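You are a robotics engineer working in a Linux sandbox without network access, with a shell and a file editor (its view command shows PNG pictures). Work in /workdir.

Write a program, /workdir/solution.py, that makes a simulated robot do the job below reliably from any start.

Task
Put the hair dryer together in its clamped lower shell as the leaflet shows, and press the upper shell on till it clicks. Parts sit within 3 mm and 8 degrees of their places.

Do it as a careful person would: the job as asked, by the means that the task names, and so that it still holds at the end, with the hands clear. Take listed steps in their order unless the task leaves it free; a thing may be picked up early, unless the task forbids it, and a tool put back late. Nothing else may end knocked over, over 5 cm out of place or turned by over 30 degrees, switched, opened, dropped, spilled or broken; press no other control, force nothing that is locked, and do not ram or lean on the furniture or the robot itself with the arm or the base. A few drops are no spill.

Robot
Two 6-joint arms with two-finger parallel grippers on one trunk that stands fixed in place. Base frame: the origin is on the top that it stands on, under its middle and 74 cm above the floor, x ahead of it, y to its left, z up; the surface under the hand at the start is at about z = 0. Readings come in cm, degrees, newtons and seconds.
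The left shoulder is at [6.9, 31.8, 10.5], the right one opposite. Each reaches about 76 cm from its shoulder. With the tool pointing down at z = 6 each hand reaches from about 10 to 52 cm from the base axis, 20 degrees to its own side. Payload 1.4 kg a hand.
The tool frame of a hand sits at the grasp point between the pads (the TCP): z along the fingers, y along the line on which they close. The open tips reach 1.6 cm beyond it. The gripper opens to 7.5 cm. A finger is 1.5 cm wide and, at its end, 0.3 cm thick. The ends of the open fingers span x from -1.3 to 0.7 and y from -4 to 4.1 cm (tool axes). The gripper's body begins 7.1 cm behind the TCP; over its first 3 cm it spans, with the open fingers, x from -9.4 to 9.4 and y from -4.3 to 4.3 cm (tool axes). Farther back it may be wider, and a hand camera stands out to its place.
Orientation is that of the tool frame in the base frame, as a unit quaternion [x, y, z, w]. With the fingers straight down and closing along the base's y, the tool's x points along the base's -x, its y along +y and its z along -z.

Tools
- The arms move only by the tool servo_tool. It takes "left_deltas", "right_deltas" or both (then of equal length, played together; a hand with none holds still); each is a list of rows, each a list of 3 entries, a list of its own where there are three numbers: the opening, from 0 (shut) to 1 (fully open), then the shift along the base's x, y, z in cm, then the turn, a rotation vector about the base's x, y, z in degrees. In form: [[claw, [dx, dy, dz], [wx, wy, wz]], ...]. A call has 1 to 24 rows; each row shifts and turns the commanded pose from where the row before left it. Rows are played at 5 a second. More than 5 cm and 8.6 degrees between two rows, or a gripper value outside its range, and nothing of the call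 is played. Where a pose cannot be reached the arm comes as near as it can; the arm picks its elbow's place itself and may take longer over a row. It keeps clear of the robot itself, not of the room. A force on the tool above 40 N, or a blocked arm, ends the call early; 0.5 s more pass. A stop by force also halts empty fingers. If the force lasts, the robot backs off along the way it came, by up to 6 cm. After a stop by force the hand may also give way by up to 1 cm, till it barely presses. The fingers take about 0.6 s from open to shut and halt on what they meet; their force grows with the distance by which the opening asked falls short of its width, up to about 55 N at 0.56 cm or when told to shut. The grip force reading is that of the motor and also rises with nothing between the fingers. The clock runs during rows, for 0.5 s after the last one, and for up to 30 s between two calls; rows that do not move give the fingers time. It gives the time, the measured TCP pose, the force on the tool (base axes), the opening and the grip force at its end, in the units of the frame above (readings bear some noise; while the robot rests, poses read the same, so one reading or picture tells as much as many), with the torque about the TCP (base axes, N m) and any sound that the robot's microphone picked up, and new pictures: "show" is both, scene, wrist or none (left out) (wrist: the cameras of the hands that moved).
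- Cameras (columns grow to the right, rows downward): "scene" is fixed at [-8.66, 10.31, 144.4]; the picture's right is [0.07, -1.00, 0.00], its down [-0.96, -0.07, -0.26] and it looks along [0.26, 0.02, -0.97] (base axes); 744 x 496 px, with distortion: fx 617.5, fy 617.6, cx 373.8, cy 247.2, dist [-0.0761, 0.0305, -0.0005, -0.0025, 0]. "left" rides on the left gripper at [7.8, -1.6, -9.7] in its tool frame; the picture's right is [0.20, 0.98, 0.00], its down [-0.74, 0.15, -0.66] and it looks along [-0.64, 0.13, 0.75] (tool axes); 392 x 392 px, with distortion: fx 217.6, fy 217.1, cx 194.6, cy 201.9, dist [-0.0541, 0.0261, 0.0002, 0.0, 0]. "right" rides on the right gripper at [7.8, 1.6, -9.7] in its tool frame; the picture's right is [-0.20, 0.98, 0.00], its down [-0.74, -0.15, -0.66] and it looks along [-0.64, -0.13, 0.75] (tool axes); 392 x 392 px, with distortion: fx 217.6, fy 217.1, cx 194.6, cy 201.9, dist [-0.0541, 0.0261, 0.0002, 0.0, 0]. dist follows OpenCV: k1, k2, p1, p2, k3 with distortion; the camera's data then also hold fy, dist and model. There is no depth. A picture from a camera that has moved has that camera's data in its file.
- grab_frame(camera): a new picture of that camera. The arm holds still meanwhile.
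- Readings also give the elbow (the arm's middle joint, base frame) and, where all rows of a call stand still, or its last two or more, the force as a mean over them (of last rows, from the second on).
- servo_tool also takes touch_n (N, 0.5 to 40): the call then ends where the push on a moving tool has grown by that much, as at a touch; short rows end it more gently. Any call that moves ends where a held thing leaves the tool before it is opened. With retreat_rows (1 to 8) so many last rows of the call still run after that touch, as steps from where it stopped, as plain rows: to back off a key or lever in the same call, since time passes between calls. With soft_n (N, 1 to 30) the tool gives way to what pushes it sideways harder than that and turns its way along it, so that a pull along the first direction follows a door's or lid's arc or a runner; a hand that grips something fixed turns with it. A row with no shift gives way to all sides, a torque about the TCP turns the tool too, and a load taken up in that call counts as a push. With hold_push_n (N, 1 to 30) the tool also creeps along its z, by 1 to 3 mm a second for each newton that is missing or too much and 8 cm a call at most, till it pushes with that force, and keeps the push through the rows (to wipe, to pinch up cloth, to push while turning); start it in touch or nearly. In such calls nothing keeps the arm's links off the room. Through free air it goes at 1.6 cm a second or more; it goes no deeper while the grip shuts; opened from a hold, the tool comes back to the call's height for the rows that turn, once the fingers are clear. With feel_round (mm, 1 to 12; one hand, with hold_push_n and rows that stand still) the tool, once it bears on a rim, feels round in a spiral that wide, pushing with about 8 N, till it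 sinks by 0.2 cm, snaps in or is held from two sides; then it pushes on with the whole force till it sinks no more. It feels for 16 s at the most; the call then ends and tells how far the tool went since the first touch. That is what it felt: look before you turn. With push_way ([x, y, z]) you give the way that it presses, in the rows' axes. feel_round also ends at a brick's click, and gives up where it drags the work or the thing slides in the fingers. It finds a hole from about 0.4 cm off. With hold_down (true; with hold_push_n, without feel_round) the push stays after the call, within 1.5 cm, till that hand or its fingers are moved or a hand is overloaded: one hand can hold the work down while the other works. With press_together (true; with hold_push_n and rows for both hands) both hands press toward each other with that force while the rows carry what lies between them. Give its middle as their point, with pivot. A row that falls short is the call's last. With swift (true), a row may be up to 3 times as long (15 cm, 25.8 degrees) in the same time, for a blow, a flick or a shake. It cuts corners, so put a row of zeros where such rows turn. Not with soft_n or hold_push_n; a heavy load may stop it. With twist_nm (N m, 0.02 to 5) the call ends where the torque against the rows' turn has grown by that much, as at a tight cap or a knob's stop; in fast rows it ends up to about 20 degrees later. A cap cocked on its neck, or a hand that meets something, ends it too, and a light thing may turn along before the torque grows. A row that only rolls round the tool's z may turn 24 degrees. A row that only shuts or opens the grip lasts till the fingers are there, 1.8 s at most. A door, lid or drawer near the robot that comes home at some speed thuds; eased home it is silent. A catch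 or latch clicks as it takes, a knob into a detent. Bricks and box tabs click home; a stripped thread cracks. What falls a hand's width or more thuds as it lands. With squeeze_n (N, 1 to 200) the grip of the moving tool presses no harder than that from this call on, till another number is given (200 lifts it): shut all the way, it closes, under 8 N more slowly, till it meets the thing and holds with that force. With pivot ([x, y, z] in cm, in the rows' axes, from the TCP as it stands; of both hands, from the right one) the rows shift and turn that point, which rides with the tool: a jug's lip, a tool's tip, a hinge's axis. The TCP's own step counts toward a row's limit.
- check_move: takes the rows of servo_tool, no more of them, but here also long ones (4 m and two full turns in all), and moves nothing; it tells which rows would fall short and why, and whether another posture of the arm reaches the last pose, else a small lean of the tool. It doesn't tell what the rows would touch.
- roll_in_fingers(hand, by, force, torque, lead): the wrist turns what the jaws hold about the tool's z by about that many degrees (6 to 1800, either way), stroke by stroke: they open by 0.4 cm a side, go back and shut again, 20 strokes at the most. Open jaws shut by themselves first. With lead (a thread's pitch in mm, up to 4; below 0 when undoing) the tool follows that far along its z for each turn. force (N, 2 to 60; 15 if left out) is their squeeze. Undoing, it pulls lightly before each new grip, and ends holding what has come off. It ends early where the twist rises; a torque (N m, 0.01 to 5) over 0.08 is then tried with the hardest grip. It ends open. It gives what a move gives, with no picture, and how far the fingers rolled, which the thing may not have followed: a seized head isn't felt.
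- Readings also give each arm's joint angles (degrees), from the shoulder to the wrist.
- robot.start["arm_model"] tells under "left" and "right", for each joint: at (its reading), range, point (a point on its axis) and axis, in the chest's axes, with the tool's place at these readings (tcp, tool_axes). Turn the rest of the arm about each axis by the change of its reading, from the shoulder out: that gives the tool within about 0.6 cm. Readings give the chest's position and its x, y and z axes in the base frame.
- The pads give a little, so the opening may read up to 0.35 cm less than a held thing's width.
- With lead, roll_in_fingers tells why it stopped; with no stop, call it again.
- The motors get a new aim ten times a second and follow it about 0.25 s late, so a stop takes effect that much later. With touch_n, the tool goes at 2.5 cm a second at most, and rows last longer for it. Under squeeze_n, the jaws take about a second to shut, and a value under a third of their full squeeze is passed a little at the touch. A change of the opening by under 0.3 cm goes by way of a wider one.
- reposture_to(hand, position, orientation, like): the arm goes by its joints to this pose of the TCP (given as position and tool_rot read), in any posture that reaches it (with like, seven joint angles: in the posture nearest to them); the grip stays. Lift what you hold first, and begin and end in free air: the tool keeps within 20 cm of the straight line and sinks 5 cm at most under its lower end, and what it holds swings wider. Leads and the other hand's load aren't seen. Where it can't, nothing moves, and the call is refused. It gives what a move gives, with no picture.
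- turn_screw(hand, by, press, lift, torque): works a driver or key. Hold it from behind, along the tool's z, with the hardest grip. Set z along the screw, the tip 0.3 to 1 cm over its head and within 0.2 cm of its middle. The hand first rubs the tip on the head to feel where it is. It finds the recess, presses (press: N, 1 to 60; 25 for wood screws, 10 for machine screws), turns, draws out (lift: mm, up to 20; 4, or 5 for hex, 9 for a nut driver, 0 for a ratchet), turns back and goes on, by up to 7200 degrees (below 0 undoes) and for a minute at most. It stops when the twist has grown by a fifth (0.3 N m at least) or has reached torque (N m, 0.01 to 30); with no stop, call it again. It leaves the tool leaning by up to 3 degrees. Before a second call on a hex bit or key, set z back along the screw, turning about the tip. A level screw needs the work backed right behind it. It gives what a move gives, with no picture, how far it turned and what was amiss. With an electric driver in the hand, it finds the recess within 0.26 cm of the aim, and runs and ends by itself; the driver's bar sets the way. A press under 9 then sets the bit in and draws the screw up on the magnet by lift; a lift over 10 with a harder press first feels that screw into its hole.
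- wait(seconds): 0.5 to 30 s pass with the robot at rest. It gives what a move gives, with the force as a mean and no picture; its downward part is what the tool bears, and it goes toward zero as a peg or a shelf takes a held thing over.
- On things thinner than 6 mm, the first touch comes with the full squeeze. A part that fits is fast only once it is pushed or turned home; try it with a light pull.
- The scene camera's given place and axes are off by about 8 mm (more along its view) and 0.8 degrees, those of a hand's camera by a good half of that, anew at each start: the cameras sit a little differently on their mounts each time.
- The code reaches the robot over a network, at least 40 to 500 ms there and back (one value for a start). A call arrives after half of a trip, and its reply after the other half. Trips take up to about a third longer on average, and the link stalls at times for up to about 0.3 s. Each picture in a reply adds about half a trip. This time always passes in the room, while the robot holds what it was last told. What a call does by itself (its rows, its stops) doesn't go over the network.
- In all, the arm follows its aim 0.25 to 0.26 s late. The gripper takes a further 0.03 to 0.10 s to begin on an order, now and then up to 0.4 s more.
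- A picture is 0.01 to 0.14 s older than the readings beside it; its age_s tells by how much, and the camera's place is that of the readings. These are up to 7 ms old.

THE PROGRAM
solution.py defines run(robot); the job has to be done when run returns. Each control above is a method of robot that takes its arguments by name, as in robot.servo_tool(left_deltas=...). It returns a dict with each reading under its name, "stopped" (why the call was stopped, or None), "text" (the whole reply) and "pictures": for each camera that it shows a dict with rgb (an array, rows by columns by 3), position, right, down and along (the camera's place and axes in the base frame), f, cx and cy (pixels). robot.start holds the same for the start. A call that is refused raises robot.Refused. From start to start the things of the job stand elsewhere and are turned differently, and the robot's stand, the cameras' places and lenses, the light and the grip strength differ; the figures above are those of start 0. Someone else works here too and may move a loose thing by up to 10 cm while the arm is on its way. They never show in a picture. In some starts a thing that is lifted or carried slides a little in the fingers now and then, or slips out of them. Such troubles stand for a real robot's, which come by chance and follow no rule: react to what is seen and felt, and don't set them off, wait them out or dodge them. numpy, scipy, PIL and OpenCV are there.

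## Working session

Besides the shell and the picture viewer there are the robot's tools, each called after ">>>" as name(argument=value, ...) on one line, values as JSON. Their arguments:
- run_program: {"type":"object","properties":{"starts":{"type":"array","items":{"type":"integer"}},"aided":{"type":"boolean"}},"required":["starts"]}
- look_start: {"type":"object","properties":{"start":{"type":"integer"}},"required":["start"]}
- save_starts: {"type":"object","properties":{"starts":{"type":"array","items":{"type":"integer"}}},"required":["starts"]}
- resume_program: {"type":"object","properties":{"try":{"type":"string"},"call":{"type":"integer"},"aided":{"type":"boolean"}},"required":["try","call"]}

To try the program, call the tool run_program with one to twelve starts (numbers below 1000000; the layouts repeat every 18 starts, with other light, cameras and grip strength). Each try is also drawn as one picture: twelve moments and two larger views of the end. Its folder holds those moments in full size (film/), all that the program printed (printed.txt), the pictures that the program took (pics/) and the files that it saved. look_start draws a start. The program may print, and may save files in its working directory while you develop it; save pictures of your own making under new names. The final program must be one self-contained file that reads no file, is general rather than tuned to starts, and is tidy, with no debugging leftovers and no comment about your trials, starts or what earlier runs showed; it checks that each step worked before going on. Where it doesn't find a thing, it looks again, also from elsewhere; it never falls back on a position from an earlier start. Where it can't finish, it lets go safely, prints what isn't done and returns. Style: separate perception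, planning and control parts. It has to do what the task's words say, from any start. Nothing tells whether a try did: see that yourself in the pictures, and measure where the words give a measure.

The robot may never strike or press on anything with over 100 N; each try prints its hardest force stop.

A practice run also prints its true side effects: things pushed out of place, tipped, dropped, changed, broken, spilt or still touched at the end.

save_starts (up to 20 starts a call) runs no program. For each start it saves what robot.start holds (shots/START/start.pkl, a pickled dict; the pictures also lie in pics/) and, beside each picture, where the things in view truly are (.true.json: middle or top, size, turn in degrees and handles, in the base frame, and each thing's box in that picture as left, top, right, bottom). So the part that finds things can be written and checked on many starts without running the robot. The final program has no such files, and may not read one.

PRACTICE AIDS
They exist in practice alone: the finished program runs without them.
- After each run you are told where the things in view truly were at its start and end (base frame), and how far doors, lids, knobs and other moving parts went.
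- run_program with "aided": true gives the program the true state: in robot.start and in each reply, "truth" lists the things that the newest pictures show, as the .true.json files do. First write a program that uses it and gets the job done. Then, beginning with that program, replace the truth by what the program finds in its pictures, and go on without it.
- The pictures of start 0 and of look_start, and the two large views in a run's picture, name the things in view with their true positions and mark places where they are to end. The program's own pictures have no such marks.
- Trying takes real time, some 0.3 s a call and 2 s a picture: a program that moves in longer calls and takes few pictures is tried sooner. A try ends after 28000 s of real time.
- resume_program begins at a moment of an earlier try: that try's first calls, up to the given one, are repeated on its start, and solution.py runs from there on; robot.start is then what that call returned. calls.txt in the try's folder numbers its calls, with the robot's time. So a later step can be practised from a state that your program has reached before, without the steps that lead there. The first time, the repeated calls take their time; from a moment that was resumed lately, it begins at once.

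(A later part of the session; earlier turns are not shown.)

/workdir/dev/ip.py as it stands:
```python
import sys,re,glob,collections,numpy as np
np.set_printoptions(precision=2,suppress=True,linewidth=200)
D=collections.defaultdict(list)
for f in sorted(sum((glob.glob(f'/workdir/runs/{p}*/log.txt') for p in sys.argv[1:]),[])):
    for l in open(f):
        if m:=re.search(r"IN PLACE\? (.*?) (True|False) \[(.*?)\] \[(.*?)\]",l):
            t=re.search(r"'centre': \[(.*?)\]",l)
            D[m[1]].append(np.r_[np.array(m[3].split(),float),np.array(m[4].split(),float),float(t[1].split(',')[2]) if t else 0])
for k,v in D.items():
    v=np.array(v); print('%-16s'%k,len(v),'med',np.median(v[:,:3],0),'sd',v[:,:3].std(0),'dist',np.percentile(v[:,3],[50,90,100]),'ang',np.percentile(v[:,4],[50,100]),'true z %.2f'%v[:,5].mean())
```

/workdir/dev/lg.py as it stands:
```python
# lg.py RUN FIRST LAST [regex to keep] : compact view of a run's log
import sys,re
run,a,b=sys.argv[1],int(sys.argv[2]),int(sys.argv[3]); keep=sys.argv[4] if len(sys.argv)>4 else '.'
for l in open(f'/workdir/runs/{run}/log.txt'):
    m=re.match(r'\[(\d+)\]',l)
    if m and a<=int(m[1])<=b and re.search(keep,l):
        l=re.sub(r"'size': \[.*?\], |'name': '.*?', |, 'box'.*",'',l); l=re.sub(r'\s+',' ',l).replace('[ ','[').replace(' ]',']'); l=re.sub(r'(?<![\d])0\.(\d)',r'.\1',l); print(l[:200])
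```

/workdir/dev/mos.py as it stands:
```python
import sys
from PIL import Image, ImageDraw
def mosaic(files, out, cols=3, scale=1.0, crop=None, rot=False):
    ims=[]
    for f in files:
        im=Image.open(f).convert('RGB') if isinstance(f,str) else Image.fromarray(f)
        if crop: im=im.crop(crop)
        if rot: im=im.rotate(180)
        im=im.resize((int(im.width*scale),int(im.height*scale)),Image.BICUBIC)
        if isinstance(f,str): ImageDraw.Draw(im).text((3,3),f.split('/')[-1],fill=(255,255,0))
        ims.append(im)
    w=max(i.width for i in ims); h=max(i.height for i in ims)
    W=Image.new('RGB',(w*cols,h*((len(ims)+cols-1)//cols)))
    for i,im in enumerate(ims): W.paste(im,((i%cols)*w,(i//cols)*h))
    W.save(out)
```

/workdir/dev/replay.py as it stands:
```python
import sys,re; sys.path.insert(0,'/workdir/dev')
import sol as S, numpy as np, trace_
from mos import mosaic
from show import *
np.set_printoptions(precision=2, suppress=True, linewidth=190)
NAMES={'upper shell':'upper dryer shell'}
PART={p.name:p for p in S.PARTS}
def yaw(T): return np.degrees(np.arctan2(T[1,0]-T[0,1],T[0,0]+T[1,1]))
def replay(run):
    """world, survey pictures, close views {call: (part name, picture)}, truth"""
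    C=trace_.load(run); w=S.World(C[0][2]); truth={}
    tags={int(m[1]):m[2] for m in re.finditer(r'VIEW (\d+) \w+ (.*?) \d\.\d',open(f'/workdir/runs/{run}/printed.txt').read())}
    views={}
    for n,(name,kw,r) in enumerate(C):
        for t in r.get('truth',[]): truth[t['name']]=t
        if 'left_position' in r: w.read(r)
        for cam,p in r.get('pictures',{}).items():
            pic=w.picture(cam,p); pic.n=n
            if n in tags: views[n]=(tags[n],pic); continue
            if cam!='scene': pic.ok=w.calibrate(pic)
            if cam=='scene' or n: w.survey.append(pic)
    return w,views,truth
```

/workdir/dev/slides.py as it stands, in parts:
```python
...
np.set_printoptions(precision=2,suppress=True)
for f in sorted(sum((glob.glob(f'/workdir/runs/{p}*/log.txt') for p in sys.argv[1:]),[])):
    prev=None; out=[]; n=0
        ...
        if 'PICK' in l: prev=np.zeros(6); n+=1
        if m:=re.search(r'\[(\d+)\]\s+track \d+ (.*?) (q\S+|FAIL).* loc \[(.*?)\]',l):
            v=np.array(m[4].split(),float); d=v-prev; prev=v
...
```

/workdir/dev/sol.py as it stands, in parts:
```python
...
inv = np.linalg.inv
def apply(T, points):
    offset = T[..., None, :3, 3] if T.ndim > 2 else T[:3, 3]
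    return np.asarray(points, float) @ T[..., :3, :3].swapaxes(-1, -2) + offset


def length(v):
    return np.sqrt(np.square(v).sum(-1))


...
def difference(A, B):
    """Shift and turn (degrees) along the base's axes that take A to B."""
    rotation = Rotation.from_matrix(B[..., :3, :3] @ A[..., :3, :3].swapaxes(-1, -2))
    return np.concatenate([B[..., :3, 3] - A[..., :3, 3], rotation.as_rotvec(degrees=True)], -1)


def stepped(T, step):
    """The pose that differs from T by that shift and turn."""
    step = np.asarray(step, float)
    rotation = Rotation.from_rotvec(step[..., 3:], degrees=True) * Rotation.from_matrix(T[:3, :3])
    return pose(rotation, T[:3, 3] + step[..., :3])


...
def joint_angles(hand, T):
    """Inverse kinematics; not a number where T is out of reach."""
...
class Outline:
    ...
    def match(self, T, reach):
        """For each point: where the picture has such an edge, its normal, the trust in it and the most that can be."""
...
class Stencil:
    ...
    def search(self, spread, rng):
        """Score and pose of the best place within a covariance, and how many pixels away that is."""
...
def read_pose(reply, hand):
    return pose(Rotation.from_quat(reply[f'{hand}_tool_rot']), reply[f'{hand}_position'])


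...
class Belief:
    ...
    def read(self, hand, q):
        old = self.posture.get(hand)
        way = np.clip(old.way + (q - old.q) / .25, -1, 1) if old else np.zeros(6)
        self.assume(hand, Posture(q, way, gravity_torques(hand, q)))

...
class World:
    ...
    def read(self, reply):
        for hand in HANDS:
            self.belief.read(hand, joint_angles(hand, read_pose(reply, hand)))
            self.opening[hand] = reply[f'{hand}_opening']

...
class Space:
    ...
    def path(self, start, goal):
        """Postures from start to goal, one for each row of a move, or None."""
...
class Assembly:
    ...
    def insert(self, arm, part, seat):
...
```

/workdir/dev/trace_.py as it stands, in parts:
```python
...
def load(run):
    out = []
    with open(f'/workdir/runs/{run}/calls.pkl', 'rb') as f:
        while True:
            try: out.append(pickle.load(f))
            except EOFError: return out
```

View /workdir/tmp/a.png

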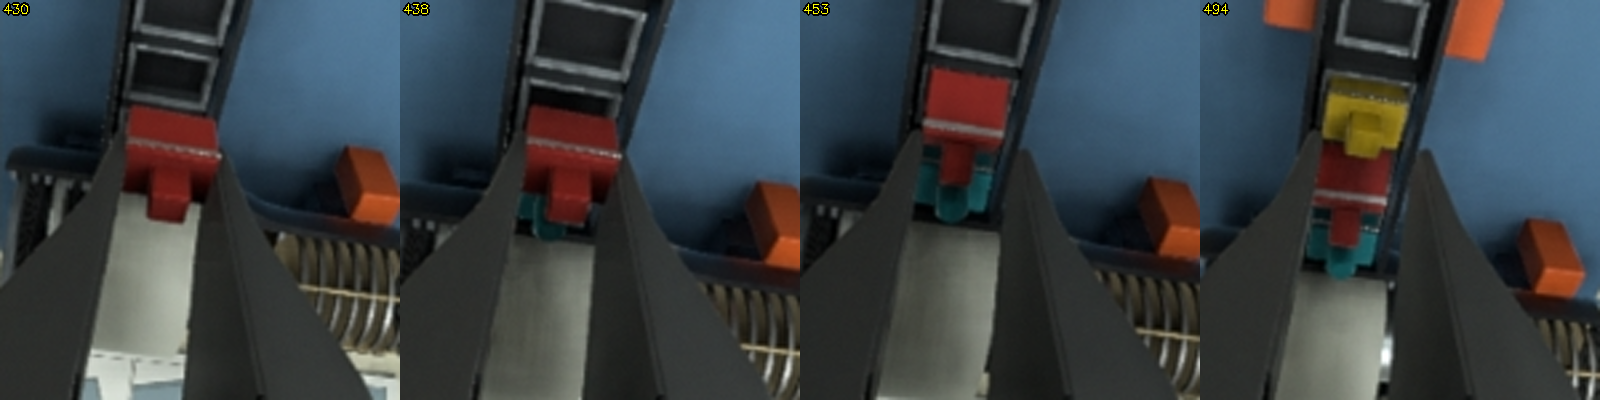

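```bash
cd /workdir && for s in 26 27 16 33; do echo == $s; grep -n "ROUTE nozzle" runs/016_start$s/log.txt | head -3; done; n=$(grep -m1 "PICK left nozzle" runs/016_start26/log.txt | sed 's/\[\([0-9]*\)\].*/\1/'); python dev/lg.py 016_start26 $n $((n+48)) | grep -v "rack\|lower shell"
```

```text
== 26
185:[168] ROUTE nozzle grille left lean10 w0.4 to [41. 31.] 0.2 (0s)
202:[179] ROUTE nozzle grille left lean10 w0.4 to [41. 31.] 0.1 (0s)
346:[317] ROUTE nozzle grille left lean7 w0.4 to [41. 31.] 1.5 (0s)
== 27
153:[127] ROUTE nozzle grille left lean0 w0.4 to [29. 11.] 0.6 (0s)
177:[146] ROUTE nozzle grille left lean2 w0.4 to [29. 11.] 0.2 (0s)
431:[394] ROUTE nozzle grille left lean16 w0.4 to [29. 11.] 1.4 (0s)
== 16
161:[130] ROUTE nozzle grille left lean10 w0.4 to [36. 26.] 0.5 (0s)
178:[141] ROUTE nozzle grille left lean9 w0.4 to [36. 26.] 0.2 (0s)
295:[252] ROUTE nozzle grille left lean0 w0.4 to [36. 26.] 1.6 (0s)
== 33
199:[184] ROUTE nozzle grille left lean10 w0.4 to [40. 31.] 0.5 (0s)
217:[196] ROUTE nozzle grille left lean10 w0.4 to [40. 31.] 0.2 (0s)
[168] IN PLACE? fan motor True [-.12 -.16 .27] [.28 1.08] truth {'centre': [40.5, 20.0, 5.1], 'yaw': -90.0, 'tilt': 19, 'foot_top_z': [.6, 9.7]} 
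[168] ROUTE nozzle grille left lean10 w.4 to [41. 31.] .2 (0s) 
[168] PICK left nozzle grille t None 
[170] settle [.09 .01 .09 .53 .19 -.02] F [.9 .3 .8] o 2.59 
[172] settle [.07 .01 .45 .51 -.35 -.06] F [.4 -1. .7] o 2.59 
[173] settle [0. -.05 .05 .16 0. -.09] F [-.6 -1.2 .6] o 2.59 
[175] settle [.19 .08 .22 .25 -.17 -.05] F [2.1 -.1 2.5] o 2.59 
[176] settle [.04 .05 .06 .25 .06 -.05] F [1.2 .2 1.7] o 2.59 
[177] opening left .00 -> .32 grip 35.1 
[179] ROUTE nozzle grille left lean10 w.4 to [41. 31.] .1 (0s) 
[179] INSERT left nozzle grille t None 
[182] settle [-.05 .05 -.16 -.52 .3 .23] F [4. .8 2.1] o .32 
[183] line_up [-.05 .05 2.62 -.52 .3 .23] F [2.5 .1 .8] o .32 
[184] line_up [-0. .06 2.4 -.52 .19 .22] F [2.2 .7 .6] o .32 
[185] line_up [.01 .07 2.37 .19 .2 .06] F [3.3 .1 1.4] o .32 
[187] line_up [-.16 .02 3.12 .37 -.19 .03] F [-3.4 -.5 -1.1] o .32 
[188] line_up [-.13 .03 3. .25 -.18 .08] F [-2. -1.4 .8] o .32 
[189] line_up [.07 .04 2.98 .38 -.55 .01] F [-1.3 .5 .8] o .32 
[190] line_up [.09 .02 2.72 .26 -.2 .1] F [.8 -.2 1.2] o .32 
[191] line_up [.23 .02 2.57 .27 -.41 -.02] F [-.4 .3 .9] o .32 
[192] line_up [.01 -.02 2.22 .04 .19 .04] F [1.6 -1. .3] o .32 
[193] line_up [-.03 -.01 1.94 .04 .19 .02] F [-.4 .3 .9] o .32 
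[194] line_up [.01 -.07 1.76 .05 .2 -.02] F [-2.9 -.3 -.3] o .32 
[195] line_up [-.01 -.02 1.76 .04 .2 .02] F [0. 0. .2] o .32 
[196] lower [-.02 -.02 1.42 .04 .2 .02] F [0. .1 .6] o .32 
[197] lower [.01 -.03 .99 .16 -.02 -.04] F [-3. -.4 -.1] o .32 
[198] lower [.03 -.02 .75 .16 -.13 .06] F [.8 .2 .6] o .32 
[199] lower [.05 .02 .68 .16 -.13 .01] F [1.9 -.2 3.5] o .32 
[200] lower [.06 .03 .65 .04 -.25 .06] F [2.9 .2 6.2] o .32 
[201] lower [.03 .03 .65 .16 -.72 .09] F [1.9 -.2 6.9] o .32 
[202] lower [.04 .02 .64 .06 -.72 -.04] F [-.4 .9 6.5] o .32 
[203] wriggle [.1 0. .69 -.18 -.28 .1] F [2.7 -.3 5.6] o .32 
[204] lower [.1 .02 .72 -.19 -.27 .19] F [-3.3 -.4 .2] o .32 
[205] lower [.1 .01 .72 -.19 -.27 .2] F [-3.1 -.5 1.] o .32 
[206] lower [.1 0. .71 -.19 -.27 .2] F [-1.8 .1 1.6] o .32 
[207] lower [.06 -.03 .7 -.06 -.16 -.05] F [.1 -.2 3.5] o .32 
[208] lower [.06 -.03 .7 -.06 -.16 -.04] F [1.2 -.1 3.6] o .32 
[209] lower [.05 -.02 .68 -.06 -.16 -.06] F [.7 -.1 3.6] o .32 
[210] lower [.02 -.02 .66 -.05 -.49 -.06] F [3.4 -.4 7.5] o .32 
[211] lower [.04 0. .65 -.06 -.49 .02] F [3.8 -.8 8.6] o .32 
[212] wriggle [.06 -.04 .71 -.28 -.28 -.02] F [-.8 -.2 4.] o .32 
[213] lower [.03 -.01 .73 -.28 -.05 -.06] F [-2.5 -.5 .4] o .32 
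[214] lower [.03 -.01 .71 -.28 -.16 -.06] F [1.4 .6 3.3] o .32 
[215] lower [.06 -.02 .69 -.07 -.16 .15] F [.8 .4 4.5] o .32 
[216] lower [.07 -.02 .66 -.17 -.16 -.01] F [-1. -.4 6.] o .32 
```

```bash
cd /workdir && python dev/lg.py 016_start26 168 240 "track"; python - <<'E'
import sys; sys.path.insert(0,'/workdir/dev')
import trace_
C=trace_.load('016_start26')
for n in (170,177,179,185,195,199,202,211):
    name,kw,r=C[n]; print(n,r.get('left_position'),[ (t['name'][:4],t['centre'],t['tilt']) for t in r.get('truth',[]) if 'nozz' in t['name'] or 'heater' in t['name']])
E
rm -f tmp/a.png; python dev/tv.py 016_start26 170 240 nozzle z
```

```text
[168] track 168 lower shell q.93 c.81 e.71 n1143 d[-.07 .01 .02 -.04 .09 .07] 
[168] track 168 rack q1.10 c.88 e.93 n111 d[.01 -0. -.03 -.03 .03 -.01] 
[168] track 168 fan motor q1.26 c.95 e.78 n110 d[-.11 -.11 .01 -.62 -.01 -.21] at [41.22 19.44 5.41] y-1 err [.72 -.56 .31] y-1 (t19) 
[171] track 171 lower shell q.89 c.78 e.68 n347 d[-.06 .01 -.07 .02 .12 -0.] 
[171] track 171 rack q.99 c.96 e.69 n524 d[.04 .01 .06 .13 .01 -.04] 
[171] track 171 nozzle grille q.97 c.80 e.79 n56 d[.02 -0. -0. -.24 0. .29] at [32.37 38.7 2.97] y0 err [.87 -.3 -.03] y0 (t0) 
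[174] track 174 lower shell q.93 c.83 e.69 n326 d[-.02 0. -.03 -.01 .06 .01] 
[174] track 174 rack q.98 c.95 e.69 n540 d[.02 0. .04 .08 .04 -.01] 
[174] track 174 nozzle grille q.95 c.77 e.79 n58 d[0. -0. -0. -.13 -0. -.03] at [32.37 38.69 2.97] y0 err [.87 -.31 -.03] y0 (t0) 
[179] track 179 lower shell q.93 c.81 e.71 n346 d[-.01 0. -.02 0. .02 -0.] 
[179] track 179 rack q1.01 c.97 e.71 n492 d[.06 .01 .07 .14 -.05 -.07] 
[179] track 179 nozzle grille q.94 c.80 e.74 n54 d[.05 .03 -0. .51 -.51 .11] at [32.14 38.64 5.71] y0 err [.94 -.26 -.09] y0 (t1) loc [.05 -0. -.03 -.52 -.46 -.02] 
[181] track 181 lower shell q.79 c.74 e.57 n510 d[-.1 -.03 -.02 .01 .13 -.1] 
[181] track 181 rack q1.10 c.97 e.84 n509 d[.05 0. .02 .07 -.03 -.13] 
[181] track 181 nozzle grille q.87 c.85 e.60 n53 d[-0. .01 0. .03 .02 -0.] at [41.55 31.03 8.77] y0 err [.95 -.37 -.13] y0 (t1) loc [.04 0. -.04 -.55 -.45 -.01] 
[186] track 186 lower shell q.73 c.69 e.52 n506 d[-.02 -.01 .04 -.02 0. .01] 
[186] track 186 rack q1.12 c.98 e.87 n497 d[-.01 -0. .02 .04 .01 -0.] 
[186] track 186 nozzle grille q.88 c.91 e.57 n50 d[.07 .02 .62 -.05 -1.75 .09] at [41.47 30.91 8.06] y-0 err [1.07 -.39 .76] y-0 (t1) loc [-.02 .01 -.63 -.52 -2.2 -.11] 
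[232] track 232 lower shell q.74 c.70 e.52 n494 d[-.12 -.06 -.02 -.05 .17 -.06] 
[232] track 232 rack q1.13 c.97 e.88 n499 d[.02 -.01 -0. .02 -.01 -.04] 
[232] track 232 nozzle grille q.87 c.92 e.55 n48 d[.03 0. .09 -.04 -.8 .07] at [41.45 30.85 7.53] y-0 err [1.05 -.35 .83] y-0 (t2) loc [-.02 .02 -.71 -.5 -3.01 -.18] 
170 [31.09, 38.93, 9.37] [('nozz', [31.5, 39.0, 3.0], 0), ('heat', [40.5, 27.6, 5.1], 36)]
177 [31.13, 38.93, 5.77] [('nozz', [31.5, 39.0, 3.0], 0), ('heat', [40.5, 27.6, 5.1], 36)]
179 None [('nozz', [31.2, 38.9, 5.8], 1), ('heat', [40.5, 27.6, 5.1], 36)]
185 [40.13, 31.2, 10.37] [('nozz', [40.4, 31.3, 7.4], 1), ('heat', [40.5, 27.6, 5.1], 36)]
195 [40.13, 31.14, 9.22] [('nozz', [40.4, 31.2, 6.2], 2), ('heat', [40.5, 27.6, 5.1], 36)]
199 [40.21, 31.19, 8.13] [('nozz', [40.5, 31.2, 5.1], 2), ('heat', [40.5, 27.6, 5.1], 36)]
202 [40.2, 31.21, 8.08] [('nozz', [40.5, 31.2, 5.1], 1), ('heat', [40.5, 27.6, 5.1], 36)]
211 [40.2, 31.22, 8.09] [('nozz', [40.5, 31.2, 5.1], 2), ('heat', [40.5, 27.6, 5.1], 36)]
```

View /workdir/tmp/a.png

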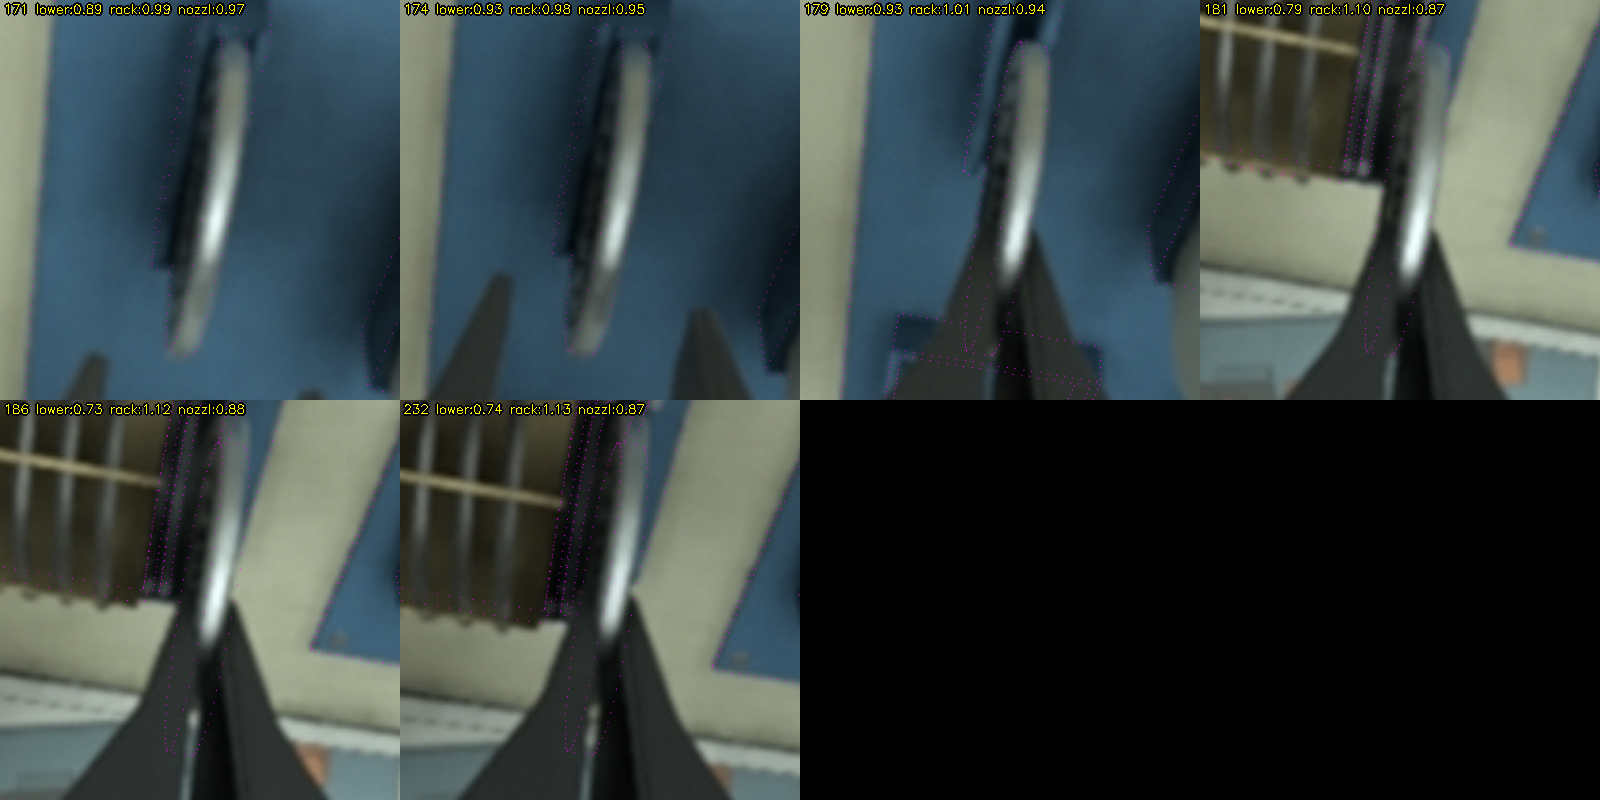

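```bash
cd /workdir && cat > tmp/s9.py <<'E'
# real slides (truth in the read tool frame, between consecutive calls with a small tool move) and believed jumps
import sys,glob,re; sys.path.insert(0,'dev')
from replay import *
for run in sorted(sum((glob.glob(f'runs/{p}*') for p in sys.argv[1:]),[])):
    run=run[5:]; C=trace_.load(run); L=open(f'runs/{run}/log.txt').read().splitlines(); out=[]
    # truth per call
    last=None; rel={}
    for n,(name,kw,r) in enumerate(C):
        if 'left_position' in r: last=r
        for t in r.get('truth',[]):
            for h in S.HANDS: rel[n,h,t['name']]=S.apply(S.inv(S.read_pose(last,h)),t['centre'])
    cur=None
    for l in L:
        if m:=re.search(r'PICK (\w+) (.*) t ',l): cur=[m[1],m[2],None,None]
        elif cur and (m:=re.match(r'\[(\d+)\]\s+track \d+ '+cur[1]+r'.* loc \[(.*)\]',l)):
            n=int(m[1]); loc=np.array(m[2].split(),float); tr=rel.get((n,cur[0],NAMES.get(cur[1],cur[1])))
            if cur[2] is not None and tr is not None and cur[3] is not None:
                d=loc-cur[2]; dt=tr-cur[3]
                if S.length(d[:3])>.15 or abs(d[4])>2.5 or S.length(dt[[0,2]])>.4: out.append(f'{n} {cur[1][:6]} bel({d[0]:.2f} {d[2]:.2f} {d[4]:.0f}) true({dt[0]:.1f} {dt[2]:.1f})')
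            cur[2],cur[3]=loc,tr
    print(run[4:],' | '.join(out).replace('0.','.'))
E
python tmp/s9.py 016 014 013
```

```text
start0 
start10 
start14 
start2 
start4 
start7 
start19 
start22 
start26 
start30 
start31 
start32 
start33 
start34 
start35 
start41 
start16 
start21 
start24 
start26 
start27 
start29 
start30 
start32 
start33 
start35 
```

```bash
cd /workdir && sed -i "s/r' loc \\\\\[(.\*)\\\\\]'/X/" tmp/s9.py && grep -m2 "loc" runs/016_start26/log.txt; cat dev/slides.py | head -30
```

```text
[40]   track 40 heater coil q0.91 c0.76 e0.39 n712 d[ 0.16  0.05 -0.13  0.36 -0.57 -0.05] at [59.12 51.6   5.62] y125 err [ 1.22 -0.7   0.22] y-1 (t1) loc [-0.07 -0.    0.31  0.16 -0.53  0.22]
[43]   track 43 heater coil q0.88 c0.71 e0.39 n750 d[ 0.02  0.01 -0.01 -0.08  0.03 -0.09] at [10.25 54.24  6.21] y120 err [ 1.05 -0.06  0.61] y-1 (t29) loc [-0.08  0.    0.33  0.27 -0.46  0.29]
import sys,re,glob,numpy as np
np.set_printoptions(precision=2,suppress=True)
for f in sorted(sum((glob.glob(f'/workdir/runs/{p}*/log.txt') for p in sys.argv[1:]),[])):
    prev=None; out=[]; n=0
    for l in open(f):
        if 'PICK' in l: prev=np.zeros(6); n+=1
        if m:=re.search(r'\[(\d+)\]\s+track \d+ (.*?) (q\S+|FAIL).* loc \[(.*?)\]',l):
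            v=np.array(m[4].split(),float); d=v-prev; prev=v
            if np.abs(d[:3]).max()>.33 or np.abs(d[3:]).max()>4 or m[3]=='FAIL': out.append(f'{m[1]} {m[2][:6]} {m[3]} {d[[0,2,4]]}')
    print(f[14:25],n,'picks',out)
```

```bash
cd /workdir && sed -i "s/cur=\[m\[1\],m\[2\],None,None\]/cur=[m[1],m[2].strip(),None,None]/; s/S.length(d\[:3\])>.15 or abs(d\[4\])>2.5 or S.length(dt\[\[0,2\]\])>.4/S.length(d[:3])>.2 or abs(d[4])>4/" tmp/s9.py && python tmp/s9.py 016 014 013 | cut -c1-700
```

```text
start0 474 heat s bel(.18 .28 -3) true(.4 .3) | 552 capaci bel(.11 .26 0) true(.3 .2)
start10 295 heat s bel(.22 .10 -3) true(.2 .1)
start14 
start2 306 heat s bel(.19 -.15 -1) true(1.3 -.2)
start4 363 heat s bel(.26 -.23 -2) true(-.1 .1) | 486 capaci bel(.15 -.23 1) true(-.1 .0)
start7 
start19 
start22 467 heat s bel(.22 -.20 -1) true(-.0 -.0)
start26 
start30 
start31 
start32 39 heater bel(.25 -.28 -4) true(.1 .1)
start33 
start34 279 heat s bel(.26 -.24 -2) true(-.2 .0) | 318 speed  bel(.20 .29 -5) true(.9 .1)
start35 
start41 
start16 151 nozzle bel(.04 -.55 0) true(-.0 .1) | 562 cool-a bel(-.16 -.11 5) true(-.1 1.4)
start21 
start24 531 heat s bel(.22 -.21 -1) true(.5 -.1)
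start26 186 nozzle bel(-.06 -.59 -2) true(.1 .3)
start27 89 fan mo bel(.12 .09 -5) true(-.3 -.7) | 148 nozzle bel(-.42 -.88 -8) true(-.1 -.3) | 636 nozzle bel(.01 -.61 -9) true(-.1 .1) | 725 nozzle bel(.18 .03 4) true(-.0 -.1)
start29 52 heater bel(-.11 .53 2) true(-1.6 .4) | 99 fan mo bel(.10 .43 3) true(1.0 .0) | 451 capaci bel(.25 -.26 -4) true(-.0 -.1) | 546 upper  bel(.21 -.10 4) true(.5 -.4)
start30 
start32 431 heat s bel(.22 -.18 -2) true(-.0 .1)
start33 43 heater bel(-.05 .65 2) true(.6 .7) | 438 heat s bel(.28 -.21 -3) true(-.1 .0) | 525 capaci bel(.18 .16 -2) true(.3 .2)
start35 
```

```bash
cd /workdir && python dev/ins.py 013 014 | grep -A14 "^fan\|^heater" | grep -B30 -m1 "^nozz" | cut -c1-150; n=$(grep -m1 "INSERT left fan" runs/016_start26/log.txt | sed 's/\[\([0-9]*\)\].*/\1/'); python dev/lg.py 016_start26 $n 168 | grep -v "rack \|lower shell" | cut -c1-150 | tail -42
```

```text
[127] line_up [-.1 .01 1.5 .08 -.17 -.06] F [-.7 -.1 -.4] o 3.94 
[128] line_up [-.09 .02 1.51 .08 -.17 -.07] F [1.4 -1.3 -.1] o 3.94 
[129] line_up [-.09 .02 1.51 .08 -.17 -.07] F [1.8 -.4 -.1] o 3.94 
[130] line_up [-.1 .02 1.5 -.06 -.19 -.13] F [-1.6 -1.3 -1.6] o 3.94 
[131] line_up [-.1 .02 1.5 -.06 -.19 -.13] F [-.7 .2 -.6] o 3.94 
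[132] line_up [-.08 .02 1.51 -.06 -.2 -.14] F [-3.5 .5 -2.] o 3.94 
[133] line_up [.01 -.04 1.58 -.01 .16 .23] F [-3. 1.1 -2.3] o 3.94 
[134] lower [0. -.03 1.57 -.01 .16 .21] F [-.8 -.4 .1] o 3.94 
[135] lower [-.13 .01 1.27 .1 .44 .23] F [-.4 .2 -.1] o 3.94 
[136] lower [-.13 .01 1.28 .02 .43 .2] F [1.3 -.9 1.5] o 3.94 
[137] lower [-.12 .01 1.26 .09 .44 .22] F [-2.2 0. .9] o 3.94 
[138] lower [-.19 .03 1.01 .13 .55 .01] F [2.7 -1.1 2.8] o 3.94 
[139] lower [-.19 .04 1.01 .1 .44 .11] F [-.4 -1.1 2.1] o 3.94 
[140] lower [-.19 .04 1.01 .1 .44 .11] F [-1.6 -1. 1.3] o 3.94 
[141] lower [-.19 .02 .99 .05 .54 -.01] F [1.5 -1.2 5.] o 3.94 
[142] lower [-.19 .03 1. .05 .53 -.02] F [.7 -1.1 3.5] o 3.94 
[143] lower [-.23 .03 .99 -.13 -.26 .1] F [1.1 -.7 4.3] o 3.94 
[144] lower [-.24 .04 .98 -.13 -.26 .1] F [1.8 -1.5 7.] o 3.94 
[145] wriggle [-.22 .03 1.05 -.22 -.17 .17] F [-3.5 .1 1.7] o 3.94 
[146] lower [-.22 .03 1.08 -.22 -.18 .17] F [-5. 1.1 -1.9] o 3.94 
[147] lower [-.21 .03 1.08 -.22 -.18 .17] F [-4. 1.4 -3.] o 3.94 
[148] lower [-.21 .03 1.07 -.22 -.18 .17] F [-2.9 -.4 .1] o 3.94 
[149] lower [-.23 -.02 1.08 -.05 -.15 -.02] F [-4.9 .9 .5] o 3.94 
[150] lower [-.23 -.03 1.08 -.05 -.15 -0.] F [-4.4 1.9 -.4] o 3.94 
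[151] lower [-.23 -.03 1.07 -.05 -.15 -0.] F [-2.4 .4 2.4] o 3.94 
[152] lower [-.23 -.03 1.07 -.05 -.15 -0.] F [-3.1 1.1 1.2] o 3.94 
[153] lower [-.22 -.01 1.06 -.05 -.15 -.03] F [-2.7 .7 1.7] o 3.94 
[154] lower [-.23 .02 1.05 -.06 -.15 .04] F [-.1 -2. 5.9] o 3.94 
[155] lower [-.24 -.01 1.06 -.06 -.15 .08] F [-.6 -.2 5.] o 3.94 
[156] lower [-.25 -0. 1.06 -.14 -.16 .05] F [-2.2 -.4 3.4] o 3.94 
[157] lower [-.22 .03 1.04 -.06 -.15 .03] F [-3.4 -.3 4.] o 3.94 
[158] wriggle [.05 -.06 .41 .18 .43 -.26] F [-3.5 1.3 -1.9] o 3.94 
[159] lower [-.01 -.05 .26 .19 .47 -.25] F [1.8 .1 .1] o 3.94 
[160] lower [-.03 -.02 .16 .19 .48 -.27] F [1.8 -.6 1.8] o 3.94 
[161] lower [-.04 -.02 .15 .18 .37 -.27] F [1.5 -.9 3.6] o 3.94 
[162] lower [-.08 .01 .12 -.13 -.46 -.33] F [1.2 -1.3 5.9] o 3.94 
[163] lower [-.13 .01 .09 -.27 -.91 -.22] F [-3.8 .6 3.1] o 3.94 
[164] lower [-.12 .01 .08 -.27 -.91 -.22] F [-1.7 .1 5.1] o 3.94 
[166] opening left 4.50 -> 4.45 grip .0 
[168] IN PLACE? fan motor True [-.12 -.16 .27] [.28 1.08] truth {'centre': [40.5, 20.0, 5.1], 'yaw': -90.0, 'tilt': 19, 'foot_top_z': [.6, 9.7]} 
[168] ROUTE nozzle grille left lean10 w.4 to [41. 31.] .2 (0s) 
[168] PICK left nozzle grille t None Traceback (most recent call last):
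  File "/workdir/dev/ins.py", line 20, in <module>
    print(k,len(v),'clean',len(ok),'end',np.mean([c['last'][:3] for c in ok],0) if ok else '','sd',np.std([c['last'][:3] for c in ok],0) if ok else '')
                                                  ~~~~~~~~~^^^^
TypeError: 'NoneType' object is not subscriptable
```

```bash
cd /workdir && cat > tmp/f5.py <<'E'
import sys; sys.path.insert(0,'dev')
from replay import *
run,h,a,b=sys.argv[1],sys.argv[2],int(sys.argv[3]),int(sys.argv[4]); C=trace_.load(run); cmd=S.read_pose(C[0][2],h)
for n,(name,kw,r) in enumerate(C[:b+1]):
    for c,p,w in kw.get(h+'_deltas',[]): cmd=S.stepped(cmd,p+w)
    if n>=a and h+'_deltas' in kw:
        T=S.read_pose(r,h); print(n,'cmd-read',S.difference(T,cmd),'joints',S.joint_angles(h,cmd)-S.joint_angles(h,T), S.joint_angles(h,T).round() if n==a else '')
E
python tmp/f5.py 016_start26 left 119 160 | awk 'NR%2==1' | cut -c1-170
```

```text
119 cmd-read [ 0.07 -0.12  0.25 -0.03 -1.21 -0.52] joints [-0.31 -0.91  0.65 -0.92  0.28 -0.26] [-17.  20.  -6. -23.   3.  17.]
122 cmd-read [ 0.07 -0.11  0.28 -0.2  -1.09 -0.18] joints [-0.2  -0.87  0.51 -0.74  0.12  0.  ] 
124 cmd-read [ 0.1  -0.07  0.22 -0.35 -1.16 -0.03] joints [-0.07 -0.92  0.72 -1.01  0.    0.04] 
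126 cmd-read [ 0.22 -0.05  0.12 -0.52 -1.28  0.15] joints [ 0.09 -0.83  0.83 -1.37 -0.12  0.08] 
128 cmd-read [ 0.33 -0.08  0.12 -0.48 -0.94  0.08] joints [ 0.12 -0.25  0.06 -0.85 -0.2  -0.  ] 
130 cmd-read [ 0.43 -0.1   0.14 -0.26 -0.82  0.11] joints [ 0.06  0.14 -0.5  -0.5  -0.    0.06] 
132 cmd-read [ 0.52 -0.11  0.12 -0.34 -0.67  0.21] joints [ 0.13  0.47 -0.9  -0.3  -0.12  0.1 ] 
134 cmd-read [ 0.48 -0.05 -0.17 -0.39 -1.   -0.2 ] joints [ 0.17  0.05  0.31 -1.44 -0.16 -0.35] 
136 cmd-read [ 0.68 -0.07 -0.19 -0.39 -1.54 -0.37] joints [ 0.16  0.01  0.4  -2.03 -0.03 -0.52] 
138 cmd-read [ 0.88 -0.08 -0.22 -0.53 -2.08 -0.3 ] joints [ 0.21 -0.07  0.58 -2.68 -0.01 -0.52] 
140 cmd-read [ 1.1  -0.13 -0.21 -0.56 -2.47 -0.44] joints [ 0.2   0.06  0.39 -3.01  0.05 -0.66] 
142 cmd-read [ 1.19 -0.15 -0.5  -0.52 -3.05 -0.33] joints [ 0.12 -0.2   1.41 -4.32  0.28 -0.51] 
144 cmd-read [ 1.24 -0.18 -0.78 -0.3  -2.42 -0.46] joints [ 0.07  0.63  0.95 -4.02  0.29 -0.6 ] 
146 cmd-read [ 1.22 -0.18  0.1  -0.14 -2.45 -0.58] joints [-0.01  0.44 -0.8  -2.07  0.44 -0.66] 
148 cmd-read [ 1.21 -0.2  -0.2   0.02 -2.33 -0.69] joints [-0.11  0.63 -0.4  -2.5   0.57 -0.69] 
150 cmd-read [ 1.23 -0.14 -0.2  -0.06 -2.25 -0.56] joints [ 0.05  0.68 -0.46 -2.44  0.47 -0.7 ] 
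152 cmd-read [ 1.23 -0.12 -0.49 -0.06 -2.17 -0.57] joints [ 0.08  0.79  0.05 -2.98  0.44 -0.74] 
154 cmd-read [ 1.23 -0.18 -0.78 -0.05 -2.08 -0.65] joints [-0.    0.96  0.47 -3.49  0.42 -0.74] 
156 cmd-read [ 1.25 -0.15 -0.79  0.07 -2.01 -0.64] joints [ 0.02  1.09  0.32 -3.36  0.51 -0.76] 
158 cmd-read [ 0.97 -0.07  0.35 -0.28 -2.55 -0.28] joints [ 0.09 -0.35 -0.32 -1.87  0.39 -0.45] 
160 cmd-read [ 1.   -0.08  0.06 -0.38 -3.03 -0.12] joints [ 0.09 -0.69  0.8  -3.13  0.45 -0.29] 
```

```bash
cd /workdir && cat > tmp/t1.py <<'E'
# t1.py RUN name hand n...: truth of a part at some calls
import sys; sys.path.insert(0,'/workdir/dev')
import trace_
C=trace_.load(sys.argv[1]); h=sys.argv[3]
for n in map(int,sys.argv[4:]):
    name,kw,r=C[n]; print(n,r.get(h+'_position'),[(t['centre'],t['yaw'],t['tilt']) for t in r.get('truth',[]) if sys.argv[2] in t['name']])
E
python tmp/t1.py 016_start26 fan left 119 124 128 133 135 138 144 157 158 164 166;  python dev/lg.py 016_start26 100 127 "track.*(fan|lower)|PICK|INSERT|ROUTE" | cut -c1-190
```

```text
119 [40.02, 19.54, 10.64] [([40.5, 20.2, 7.4], -89.0, 15)]
124 [40.02, 19.54, 9.8] [([40.5, 20.2, 6.6], -90.0, 15)]
128 [39.99, 19.6, 9.73] [([40.5, 20.2, 6.5], -90.0, 16)]
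133 [40.08, 19.55, 9.79] [([40.5, 20.1, 6.6], -89.0, 15)]
135 [39.97, 19.6, 9.51] [([40.4, 20.2, 6.3], -89.0, 15)]
138 [39.91, 19.62, 9.25] [([40.3, 20.2, 6.1], -89.0, 15)]
144 [39.87, 19.63, 9.2] [([40.3, 20.2, 6.0], -89.0, 16)]
157 [39.87, 19.61, 9.25] [([40.3, 20.1, 6.1], -89.0, 15)]
158 [40.13, 19.51, 8.63] [([40.6, 20.1, 5.4], -90.0, 15)]
164 [40.0, 19.58, 8.29] [([40.5, 20.1, 5.2], -90.0, 16)]
166 [40.54, 19.45, 8.42] [([40.5, 20.1, 5.1], -90.0, 18)]
[100] track 100 lower shell q.67 c.82 e.37 n357 d[.18 .18 .05 -.33 -.04 -.23] 
[100] track 96 fan motor q.79 c.73 e.39 n64 d[-.08 -.09 .04 1.74 -.86 .04] at [17.12 24.38 3.61] y66 err [.92 -.12 .01] y1 (t0) 
[100] ROUTE fan motor left lean10 w4.0 to [41. 19.] .6 (0s) 
[102] PICK left fan motor t 217.6 
[105] track 105 lower shell q.97 c.91 e.70 n660 d[-.07 .12 -.09 .12 .11 .05] 
[105] track 105 fan motor q1.03 c.67 e.74 n112 d[-.17 -.24 .25 -.85 -.13 -1.] at [16.96 24.16 3.82] y65 err [.76 -.34 .22] y-0 (t0) 
[109] track 109 lower shell q.92 c.86 e.67 n573 d[-.03 .01 -.05 -.01 .06 -.01] 
[109] track 109 fan motor q1.05 c.66 e.77 n115 d[-.01 -.03 .05 -1.79 .58 -.11] at [16.96 24.14 3.86] y64 err [.76 -.36 .26] y-1 (t0) 
[114] track 114 lower shell q.98 c.90 e.72 n628 d[-.11 -.08 -.09 -.07 .17 -.1] 
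[114] track 114 fan motor q.96 c.57 e.76 n107 d[-.04 -.08 .04 -.91 .42 -.08] at [16.73 24.1 6.99] y65 err [.73 -.4 .29] y-0 (t0) loc [-.02 -0. -.07 0. .82 .08] 
[114] ROUTE fan motor left lean11 w4.0 to [41. 19.] .2 (0s) 
[114] INSERT left fan motor t None 
[116] track 116 lower shell q.92 c.84 e.68 n1095 d[-.13 -.11 .01 -.15 .14 -.12] 
[116] track 116 fan motor q1.18 c.85 e.76 n123 d[-.02 -.01 .02 -.03 -.03 -.01] at [41.18 19.73 8.24] y0 err [.78 -.57 .14] y-1 (t15) loc [-.01 -0. -.09 .03 .77 .08] 
[121] track 121 lower shell q.89 c.83 e.64 n1149 d[-.03 .05 .03 -.02 .03 .05] 
[121] track 121 fan motor q1.18 c.83 e.78 n120 d[-.01 -0. .01 -.03 -.12 -.03] at [41.4 19.6 7.3] y-0 err [.8 -.5 .2] y-1 (t16) loc [.01 -.01 -.1 .06 .65 .1] 
```

```bash
cd /workdir && python dev/ip.py 016 | cut -c1-200; for s in 30 24 21 33 35; do echo == $s; python dev/lg.py 016_start$s 0 2000 "(ROUTE|PICK|INSERT|PUT_DOWN|PLACE|SETB).*sleeve" | cut -c1-170; done
```

```text
heater coil      21 med [ 0.03 -0.07 -0.01] sd [0.14 0.08 0.14] dist [0.14 0.36 0.37] ang [1.41 3.63] true z 5.17
fan motor        18 med [-0.08 -0.01  0.15] sd [0.06 0.08 0.12] dist [0.15 0.28 0.34] ang [0.77 2.03] true z 5.12
nozzle grille    14 med [ 0.03  0.12 -0.05] sd [0.04 0.03 0.1 ] dist [0.13 0.21 0.23] ang [1.22 2.13] true z 5.13
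lint filter      16 med [ 0.01 -0.07  0.01] sd [0.06 0.13 0.18] dist [0.13 0.3  0.51] ang [1.34 6.2 ] true z 5.13
intake grille    14 med [-0.04  0.01 -0.01] sd [0.03 0.08 0.04] dist [0.09 0.13 0.13] ang [0.85 1.68] true z 5.12
cool-air button  13 med [ 0.02  0.01 -0.06] sd [0.04 0.02 0.06] dist [0.06 0.11 0.17] ang [0.65 1.2 ] true z 5.50
heat switch      14 med [0.03 0.01 0.01] sd [0.07 0.03 0.13] dist [0.08 0.26 0.32] ang [0.83 6.27] true z 5.50
speed switch     12 med [-0.01 -0.02 -0.03] sd [0.02 0.04 0.11] dist [0.07 0.18 0.18] ang [0.71 1.19] true z 5.50
capacitor        12 med [ 0.06 -0.01 -0.12] sd [0.03 0.04 0.05] dist [0.12 0.18 0.19] ang [0.85 1.32] true z 5.00
cord sleeve      12 med [-0.01 -0.01 -0.07] sd [0.05 0.05 0.06] dist [0.08 0.13 0.14] ang [0.97 1.77] true z 5.18
upper shell      6 med [ 0.03 -0.01  0.05] sd [0.02 0.03 0.07] dist [0.08 0.1  0.11] ang [0.35 0.67] true z 7.25
== 30
[442] ROUTE cord sleeve left lean10 w2.2 to [25. 20.] .4 (0s) 
[443] PICK left cord sleeve t 716.5 
[460] ROUTE cord sleeve left lean8 w2.2 to [25. 20.] .5 (0s) 
[460] INSERT left cord sleeve t None 
[593] SETBACK the cord sleeve did not go in 
[595] ROUTE cord sleeve left lean8 w2.2 to [25. 20.] 2.2 (0s) 
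[595] INSERT left cord sleeve t 930.6 
[738] SETBACK the cord sleeve does not sit right 
[744] ROUTE cord sleeve left lean10 w2.2 to [25. 20.] 2.3 (0s) 
[744] PICK left cord sleeve t None 
[757] ROUTE cord sleeve left lean12 w2.2 to [25. 20.] 1.8 (0s) 
[757] INSERT left cord sleeve t None 
[811] IN PLACE? cord sleeve True [.06 .04 -.13] [.13 .63] truth {'centre': [24.3, 19.5, 5.1], 'yaw': -177.0, 'tilt': 90, 'foot_top_z': [3.8, 6.4]} 
[817] IN PLACE? cord sleeve True [.1 .02 -.14] [.14 .83] truth {'centre': [24.3, 19.5, 5.1], 'yaw': -177.0, 'tilt': 90, 'foot_top_z': [3.8, 6.4]} 
== 24
[753] ROUTE cord sleeve right lean40 w2.2 to [25. 0.] > left lean0 w2.2 to [24. 20.] 8.2 (1s) 
[753] PICK right cord sleeve t None 
[764] ROUTE cord sleeve right lean40 w2.2 to [25. 0.] > left lean0 w2.2 to [24. 20.] 2.8 (0s) 
[764] PUT_DOWN right cord sleeve t None 
[786] ROUTE cord sleeve left lean0 w2.2 to [24. 20.] .2 (0s) 
[788] PICK left cord sleeve t 1292.6 
[807] ROUTE cord sleeve left lean1 w2.2 to [24. 20.] .1 (0s) 
[807] INSERT left cord sleeve t None 
[932] IN PLACE? cord sleeve True [.05 .06 -.08] [.1 .4] truth {'centre': [24.3, 19.4, 5.2], 'yaw': -90.0, 'tilt': 0, 'foot_top_z': [4.0, 6.4]} 
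[936] IN PLACE? cord sleeve True [.03 .08 -.07] [.1 .79] truth {'centre': [24.3, 19.4, 5.2], 'yaw': -90.0, 'tilt': 0, 'foot_top_z': [4.0, 6.4]} 
== 21
[750] ROUTE cord sleeve right lean10 w2.2 to [25. 9.] 1.1 (0s) 
[750] PICK right cord sleeve t None 
[769] ROUTE cord sleeve right lean10 w2.2 to [25. 9.] .6 (0s) 
[769] INSERT right cord sleeve t None 
[815] IN PLACE? cord sleeve True [.02 .02 -.07] [.06 1.47] truth {'centre': [24.2, 9.5, 5.2], 'yaw': -89.0, 'tilt': 0, 'foot_top_z': [3.9, 6.4]} 
[822] IN PLACE? cord sleeve True [-.03 -0. -.04] [.04 1.77] truth {'centre': [24.2, 9.5, 5.2], 'yaw': -89.0, 'tilt': 0, 'foot_top_z': [3.9, 6.4]} 
== 33
[552] ROUTE cord sleeve left lean0 w2.2 to [24. 20.] .2 (0s) 
[552] PICK left cord sleeve t None 
[565] ROUTE cord sleeve left lean1 w2.2 to [24. 20.] .1 (0s) 
[565] INSERT left cord sleeve t None 
[594] IN PLACE? cord sleeve True [-0. -.04 -.08] [.07 1.1] truth {'centre': [24.2, 19.3, 5.2], 'yaw': -91.0, 'tilt': 0, 'foot_top_z': [4.0, 6.4]} 
[600] IN PLACE? cord sleeve True [-.01 -.09 -.06] [.1 1.28] truth {'centre': [24.2, 19.3, 5.2], 'yaw': -91.0, 'tilt': 0, 'foot_top_z': [4.0, 6.4]} 
== 35
[391] ROUTE cord sleeve right lean0 w2.2 to [25. -0.] > left lean0 w2.2 to [25. 19.] 2.3 (0s) 
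[391] PICK right cord sleeve t None 
[402] ROUTE cord sleeve right lean0 w2.2 to [25. -0.] > left lean0 w2.2 to [25. 19.] 2.2 (0s) 
[402] PUT_DOWN right cord sleeve t None 
[421] ROUTE cord sleeve left lean0 w2.2 to [25. 19.] .2 (0s) 
[422] PICK left cord sleeve t 630.6 
[443] ROUTE cord sleeve left lean1 w2.2 to [25. 19.] .1 (0s) 
[443] INSERT left cord sleeve t None 
[472] IN PLACE? cord sleeve True [-.03 -.02 .02] [.04 1.29] truth {'centre': [24.2, 19.4, 5.2], 'yaw': -92.0, 'tilt': 0, 'foot_top_z': [4.0, 6.4]} 
[476] IN PLACE? cord sleeve True [-.06 -.04 .03] [.07 1.48] truth {'centre': [24.2, 19.4, 5.2], 'yaw': -92.0, 'tilt': 0, 'foot_top_z': [4.0, 6.4]} 
```

```bash
cd /workdir && python tmp/t1.py 016_start30 sleeve left 443 458 462 470 476 480 484 490 500 520 560 590 700 730 735 738 744 757 811; python dev/lg.py 016_start30 460 492 "track.*sleeve|lower \[|wrig" | cut -c1-190;  python tmp/t1.py 016_start24 sleeve left 806 815 820 826 830 850 880 900 920 926
```

```text
443 [33.17, 29.62, 36.4] [([18.2, -14.8, 1.2], 160.0, 0)]
458 [17.89, -15.27, 3.09] [([18.1, -14.8, 1.2], 160.0, 2)]
462 [24.15, 18.91, 10.3] [([23.7, 18.8, 9.3], -90.0, 2)]
470 [24.36, 19.36, 8.63] [([23.9, 19.3, 7.7], -90.0, 1)]
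476 [24.43, 19.34, 7.51] [([23.9, 19.3, 6.5], -90.0, 2)]
480 [24.33, 19.38, 7.35] [([23.9, 19.4, 6.4], -90.0, 2)]
484 [24.36, 19.38, 7.35] [([23.9, 19.4, 6.4], -89.0, 1)]
490 [24.45, 19.26, 7.36] [([24.0, 19.3, 6.4], -90.0, 1)]
500 [24.13, 19.43, 7.36] [([23.6, 19.4, 6.4], -89.0, 2)]
520 None [([23.8, 19.3, 7.5], -90.0, 2)]
560 [24.41, 19.34, 7.94] [([24.0, 19.3, 7.0], -90.0, 1)]
590 [24.59, 19.51, 6.68] [([24.2, 19.6, 5.7], -90.0, 0)]
700 [24.43, 19.25, 7.45] [([24.0, 19.3, 6.5], -90.0, 0)]
730 [24.61, 19.44, 6.69] [([24.2, 19.5, 5.8], -90.0, 0)]
735 [24.57, 19.32, 6.73] [([24.2, 19.4, 5.2], -88.0, 0)]
738 None [([16.5, 20.1, 1.0], 10.0, 90)]
744 None [([16.5, 20.1, 1.0], 10.0, 90)]
757 None [([16.2, 20.2, 4.2], 11.0, 90)]
811 None [([24.3, 19.5, 5.1], -177.0, 90)]
[460] track 460 cord sleeve q1.12 c.97 e.87 n78 d[.04 -.05 .18 -2.14 .4 -.23] at [18.48 -15.13 5.13] y-110 err [.38 -.33 .23] y-0 (t2) loc [-.02 .05 -.27 -.31 -2.25 .25] 
[463] track 463 cord sleeve q1.01 c.98 e.70 n77 d[-.02 0. .02 .06 -.19 .01] at [24.35 19.19 8.99] y-0 err [.65 .39 -.31] y-0 (t2) loc [-0. .05 -.29 -.37 -2.44 .25] 
[471] track 471 cord sleeve q.91 c.98 e.57 n76 d[-.01 -0. .01 -.06 .07 .01] at [24.56 19.64 7.34] y0 err [.66 .34 -.26] y0 (t1) loc [.01 .05 -.3 -.32 -2.38 .24] 
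[475] lower [.02 -.04 1.25 -.04 -.02 .05] F [-.1 -.7 .6] o 2.09 
[476] lower [.06 -.05 1.01 .06 -.01 .09] F [.7 -.4 1.8] o 2.09 
[477] lower [.07 -.06 .99 -.03 -.03 .06] F [-1.1 .6 2.1] o 2.09 
[478] lower [-.03 .03 .88 .17 .1 .07] F [.1 -1. 1.6] o 2.09 
[479] lower [-.01 .04 .87 .09 .08 .07] F [1.1 -.9 3.8] o 2.09 
[480] lower [-.03 .02 .85 .07 -.02 .05] F [2.1 -.7 8.4] o 2.09 
[481] lower [-.01 .03 .84 .07 -.02 .1] F [.1 -1.3 8.9] o 2.09 
[482] wriggle [.01 .05 .85 -.32 -.39 .17] F [-1.1 .8 4.7] o 2.09 
[483] lower [.02 .06 .85 -.32 -.39 .17] F [-.2 .8 3.9] o 2.09 
[484] lower [.02 .04 .85 -.22 -.38 .06] F [-1.1 1.6 6.9] o 2.09 
[485] lower [.01 .04 .81 -.23 -.38 .16] F [-1. .5 9.2] o 2.09 
[486] lower [.05 .02 .8 -.1 -.08 -.06] F [-1.7 1.6 11.8] o 2.09 
[487] wriggle [.18 -.02 .83 .06 -.07 -.02] F [-.1 -.3 4.9] o 2.09 
[488] lower [.15 -.06 .88 .07 -.08 -.14] F [-.1 .2 1.3] o 2.09 
[489] lower [.14 -.08 .87 .06 -.08 -.14] F [1.1 .8 2.5] o 2.09 
[490] lower [.14 -.07 .85 -.01 -.09 -.19] F [1.4 -.8 4.3] o 2.09 
[491] lower [.12 -.07 .86 -.03 -.18 -.17] F [1.9 -.1 4.8] o 2.09 
[492] lower [.1 -.04 .86 -.13 -.38 -.1] F [2.9 -.8 4.5] o 2.09 
806 [25.45, -1.41, 5.21] [([25.0, -0.3, 3.7], -91.0, 1)]
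815 [24.77, 18.87, 8.81] [([23.9, 19.4, 7.6], -90.0, 1)]
820 [24.85, 18.86, 7.99] [([24.0, 19.4, 6.8], -90.0, 1)]
826 [24.76, 18.81, 7.6] [([24.0, 19.4, 6.4], -89.0, 1)]
830 [24.82, 18.74, 7.57] [([24.0, 19.3, 6.4], -89.0, 1)]
850 [24.68, 18.88, 7.55] [([23.8, 19.4, 6.4], -90.0, 2)]
880 [24.78, 18.84, 7.56] [([23.9, 19.4, 6.4], -89.0, 1)]
900 [24.85, 18.87, 7.8] [([24.0, 19.4, 6.6], -89.0, 1)]
920 [24.82, 18.71, 7.58] [([24.0, 19.3, 6.4], -90.0, 0)]
926 [24.95, 18.78, 6.77] [([24.2, 19.3, 5.6], -90.0, 1)]
```

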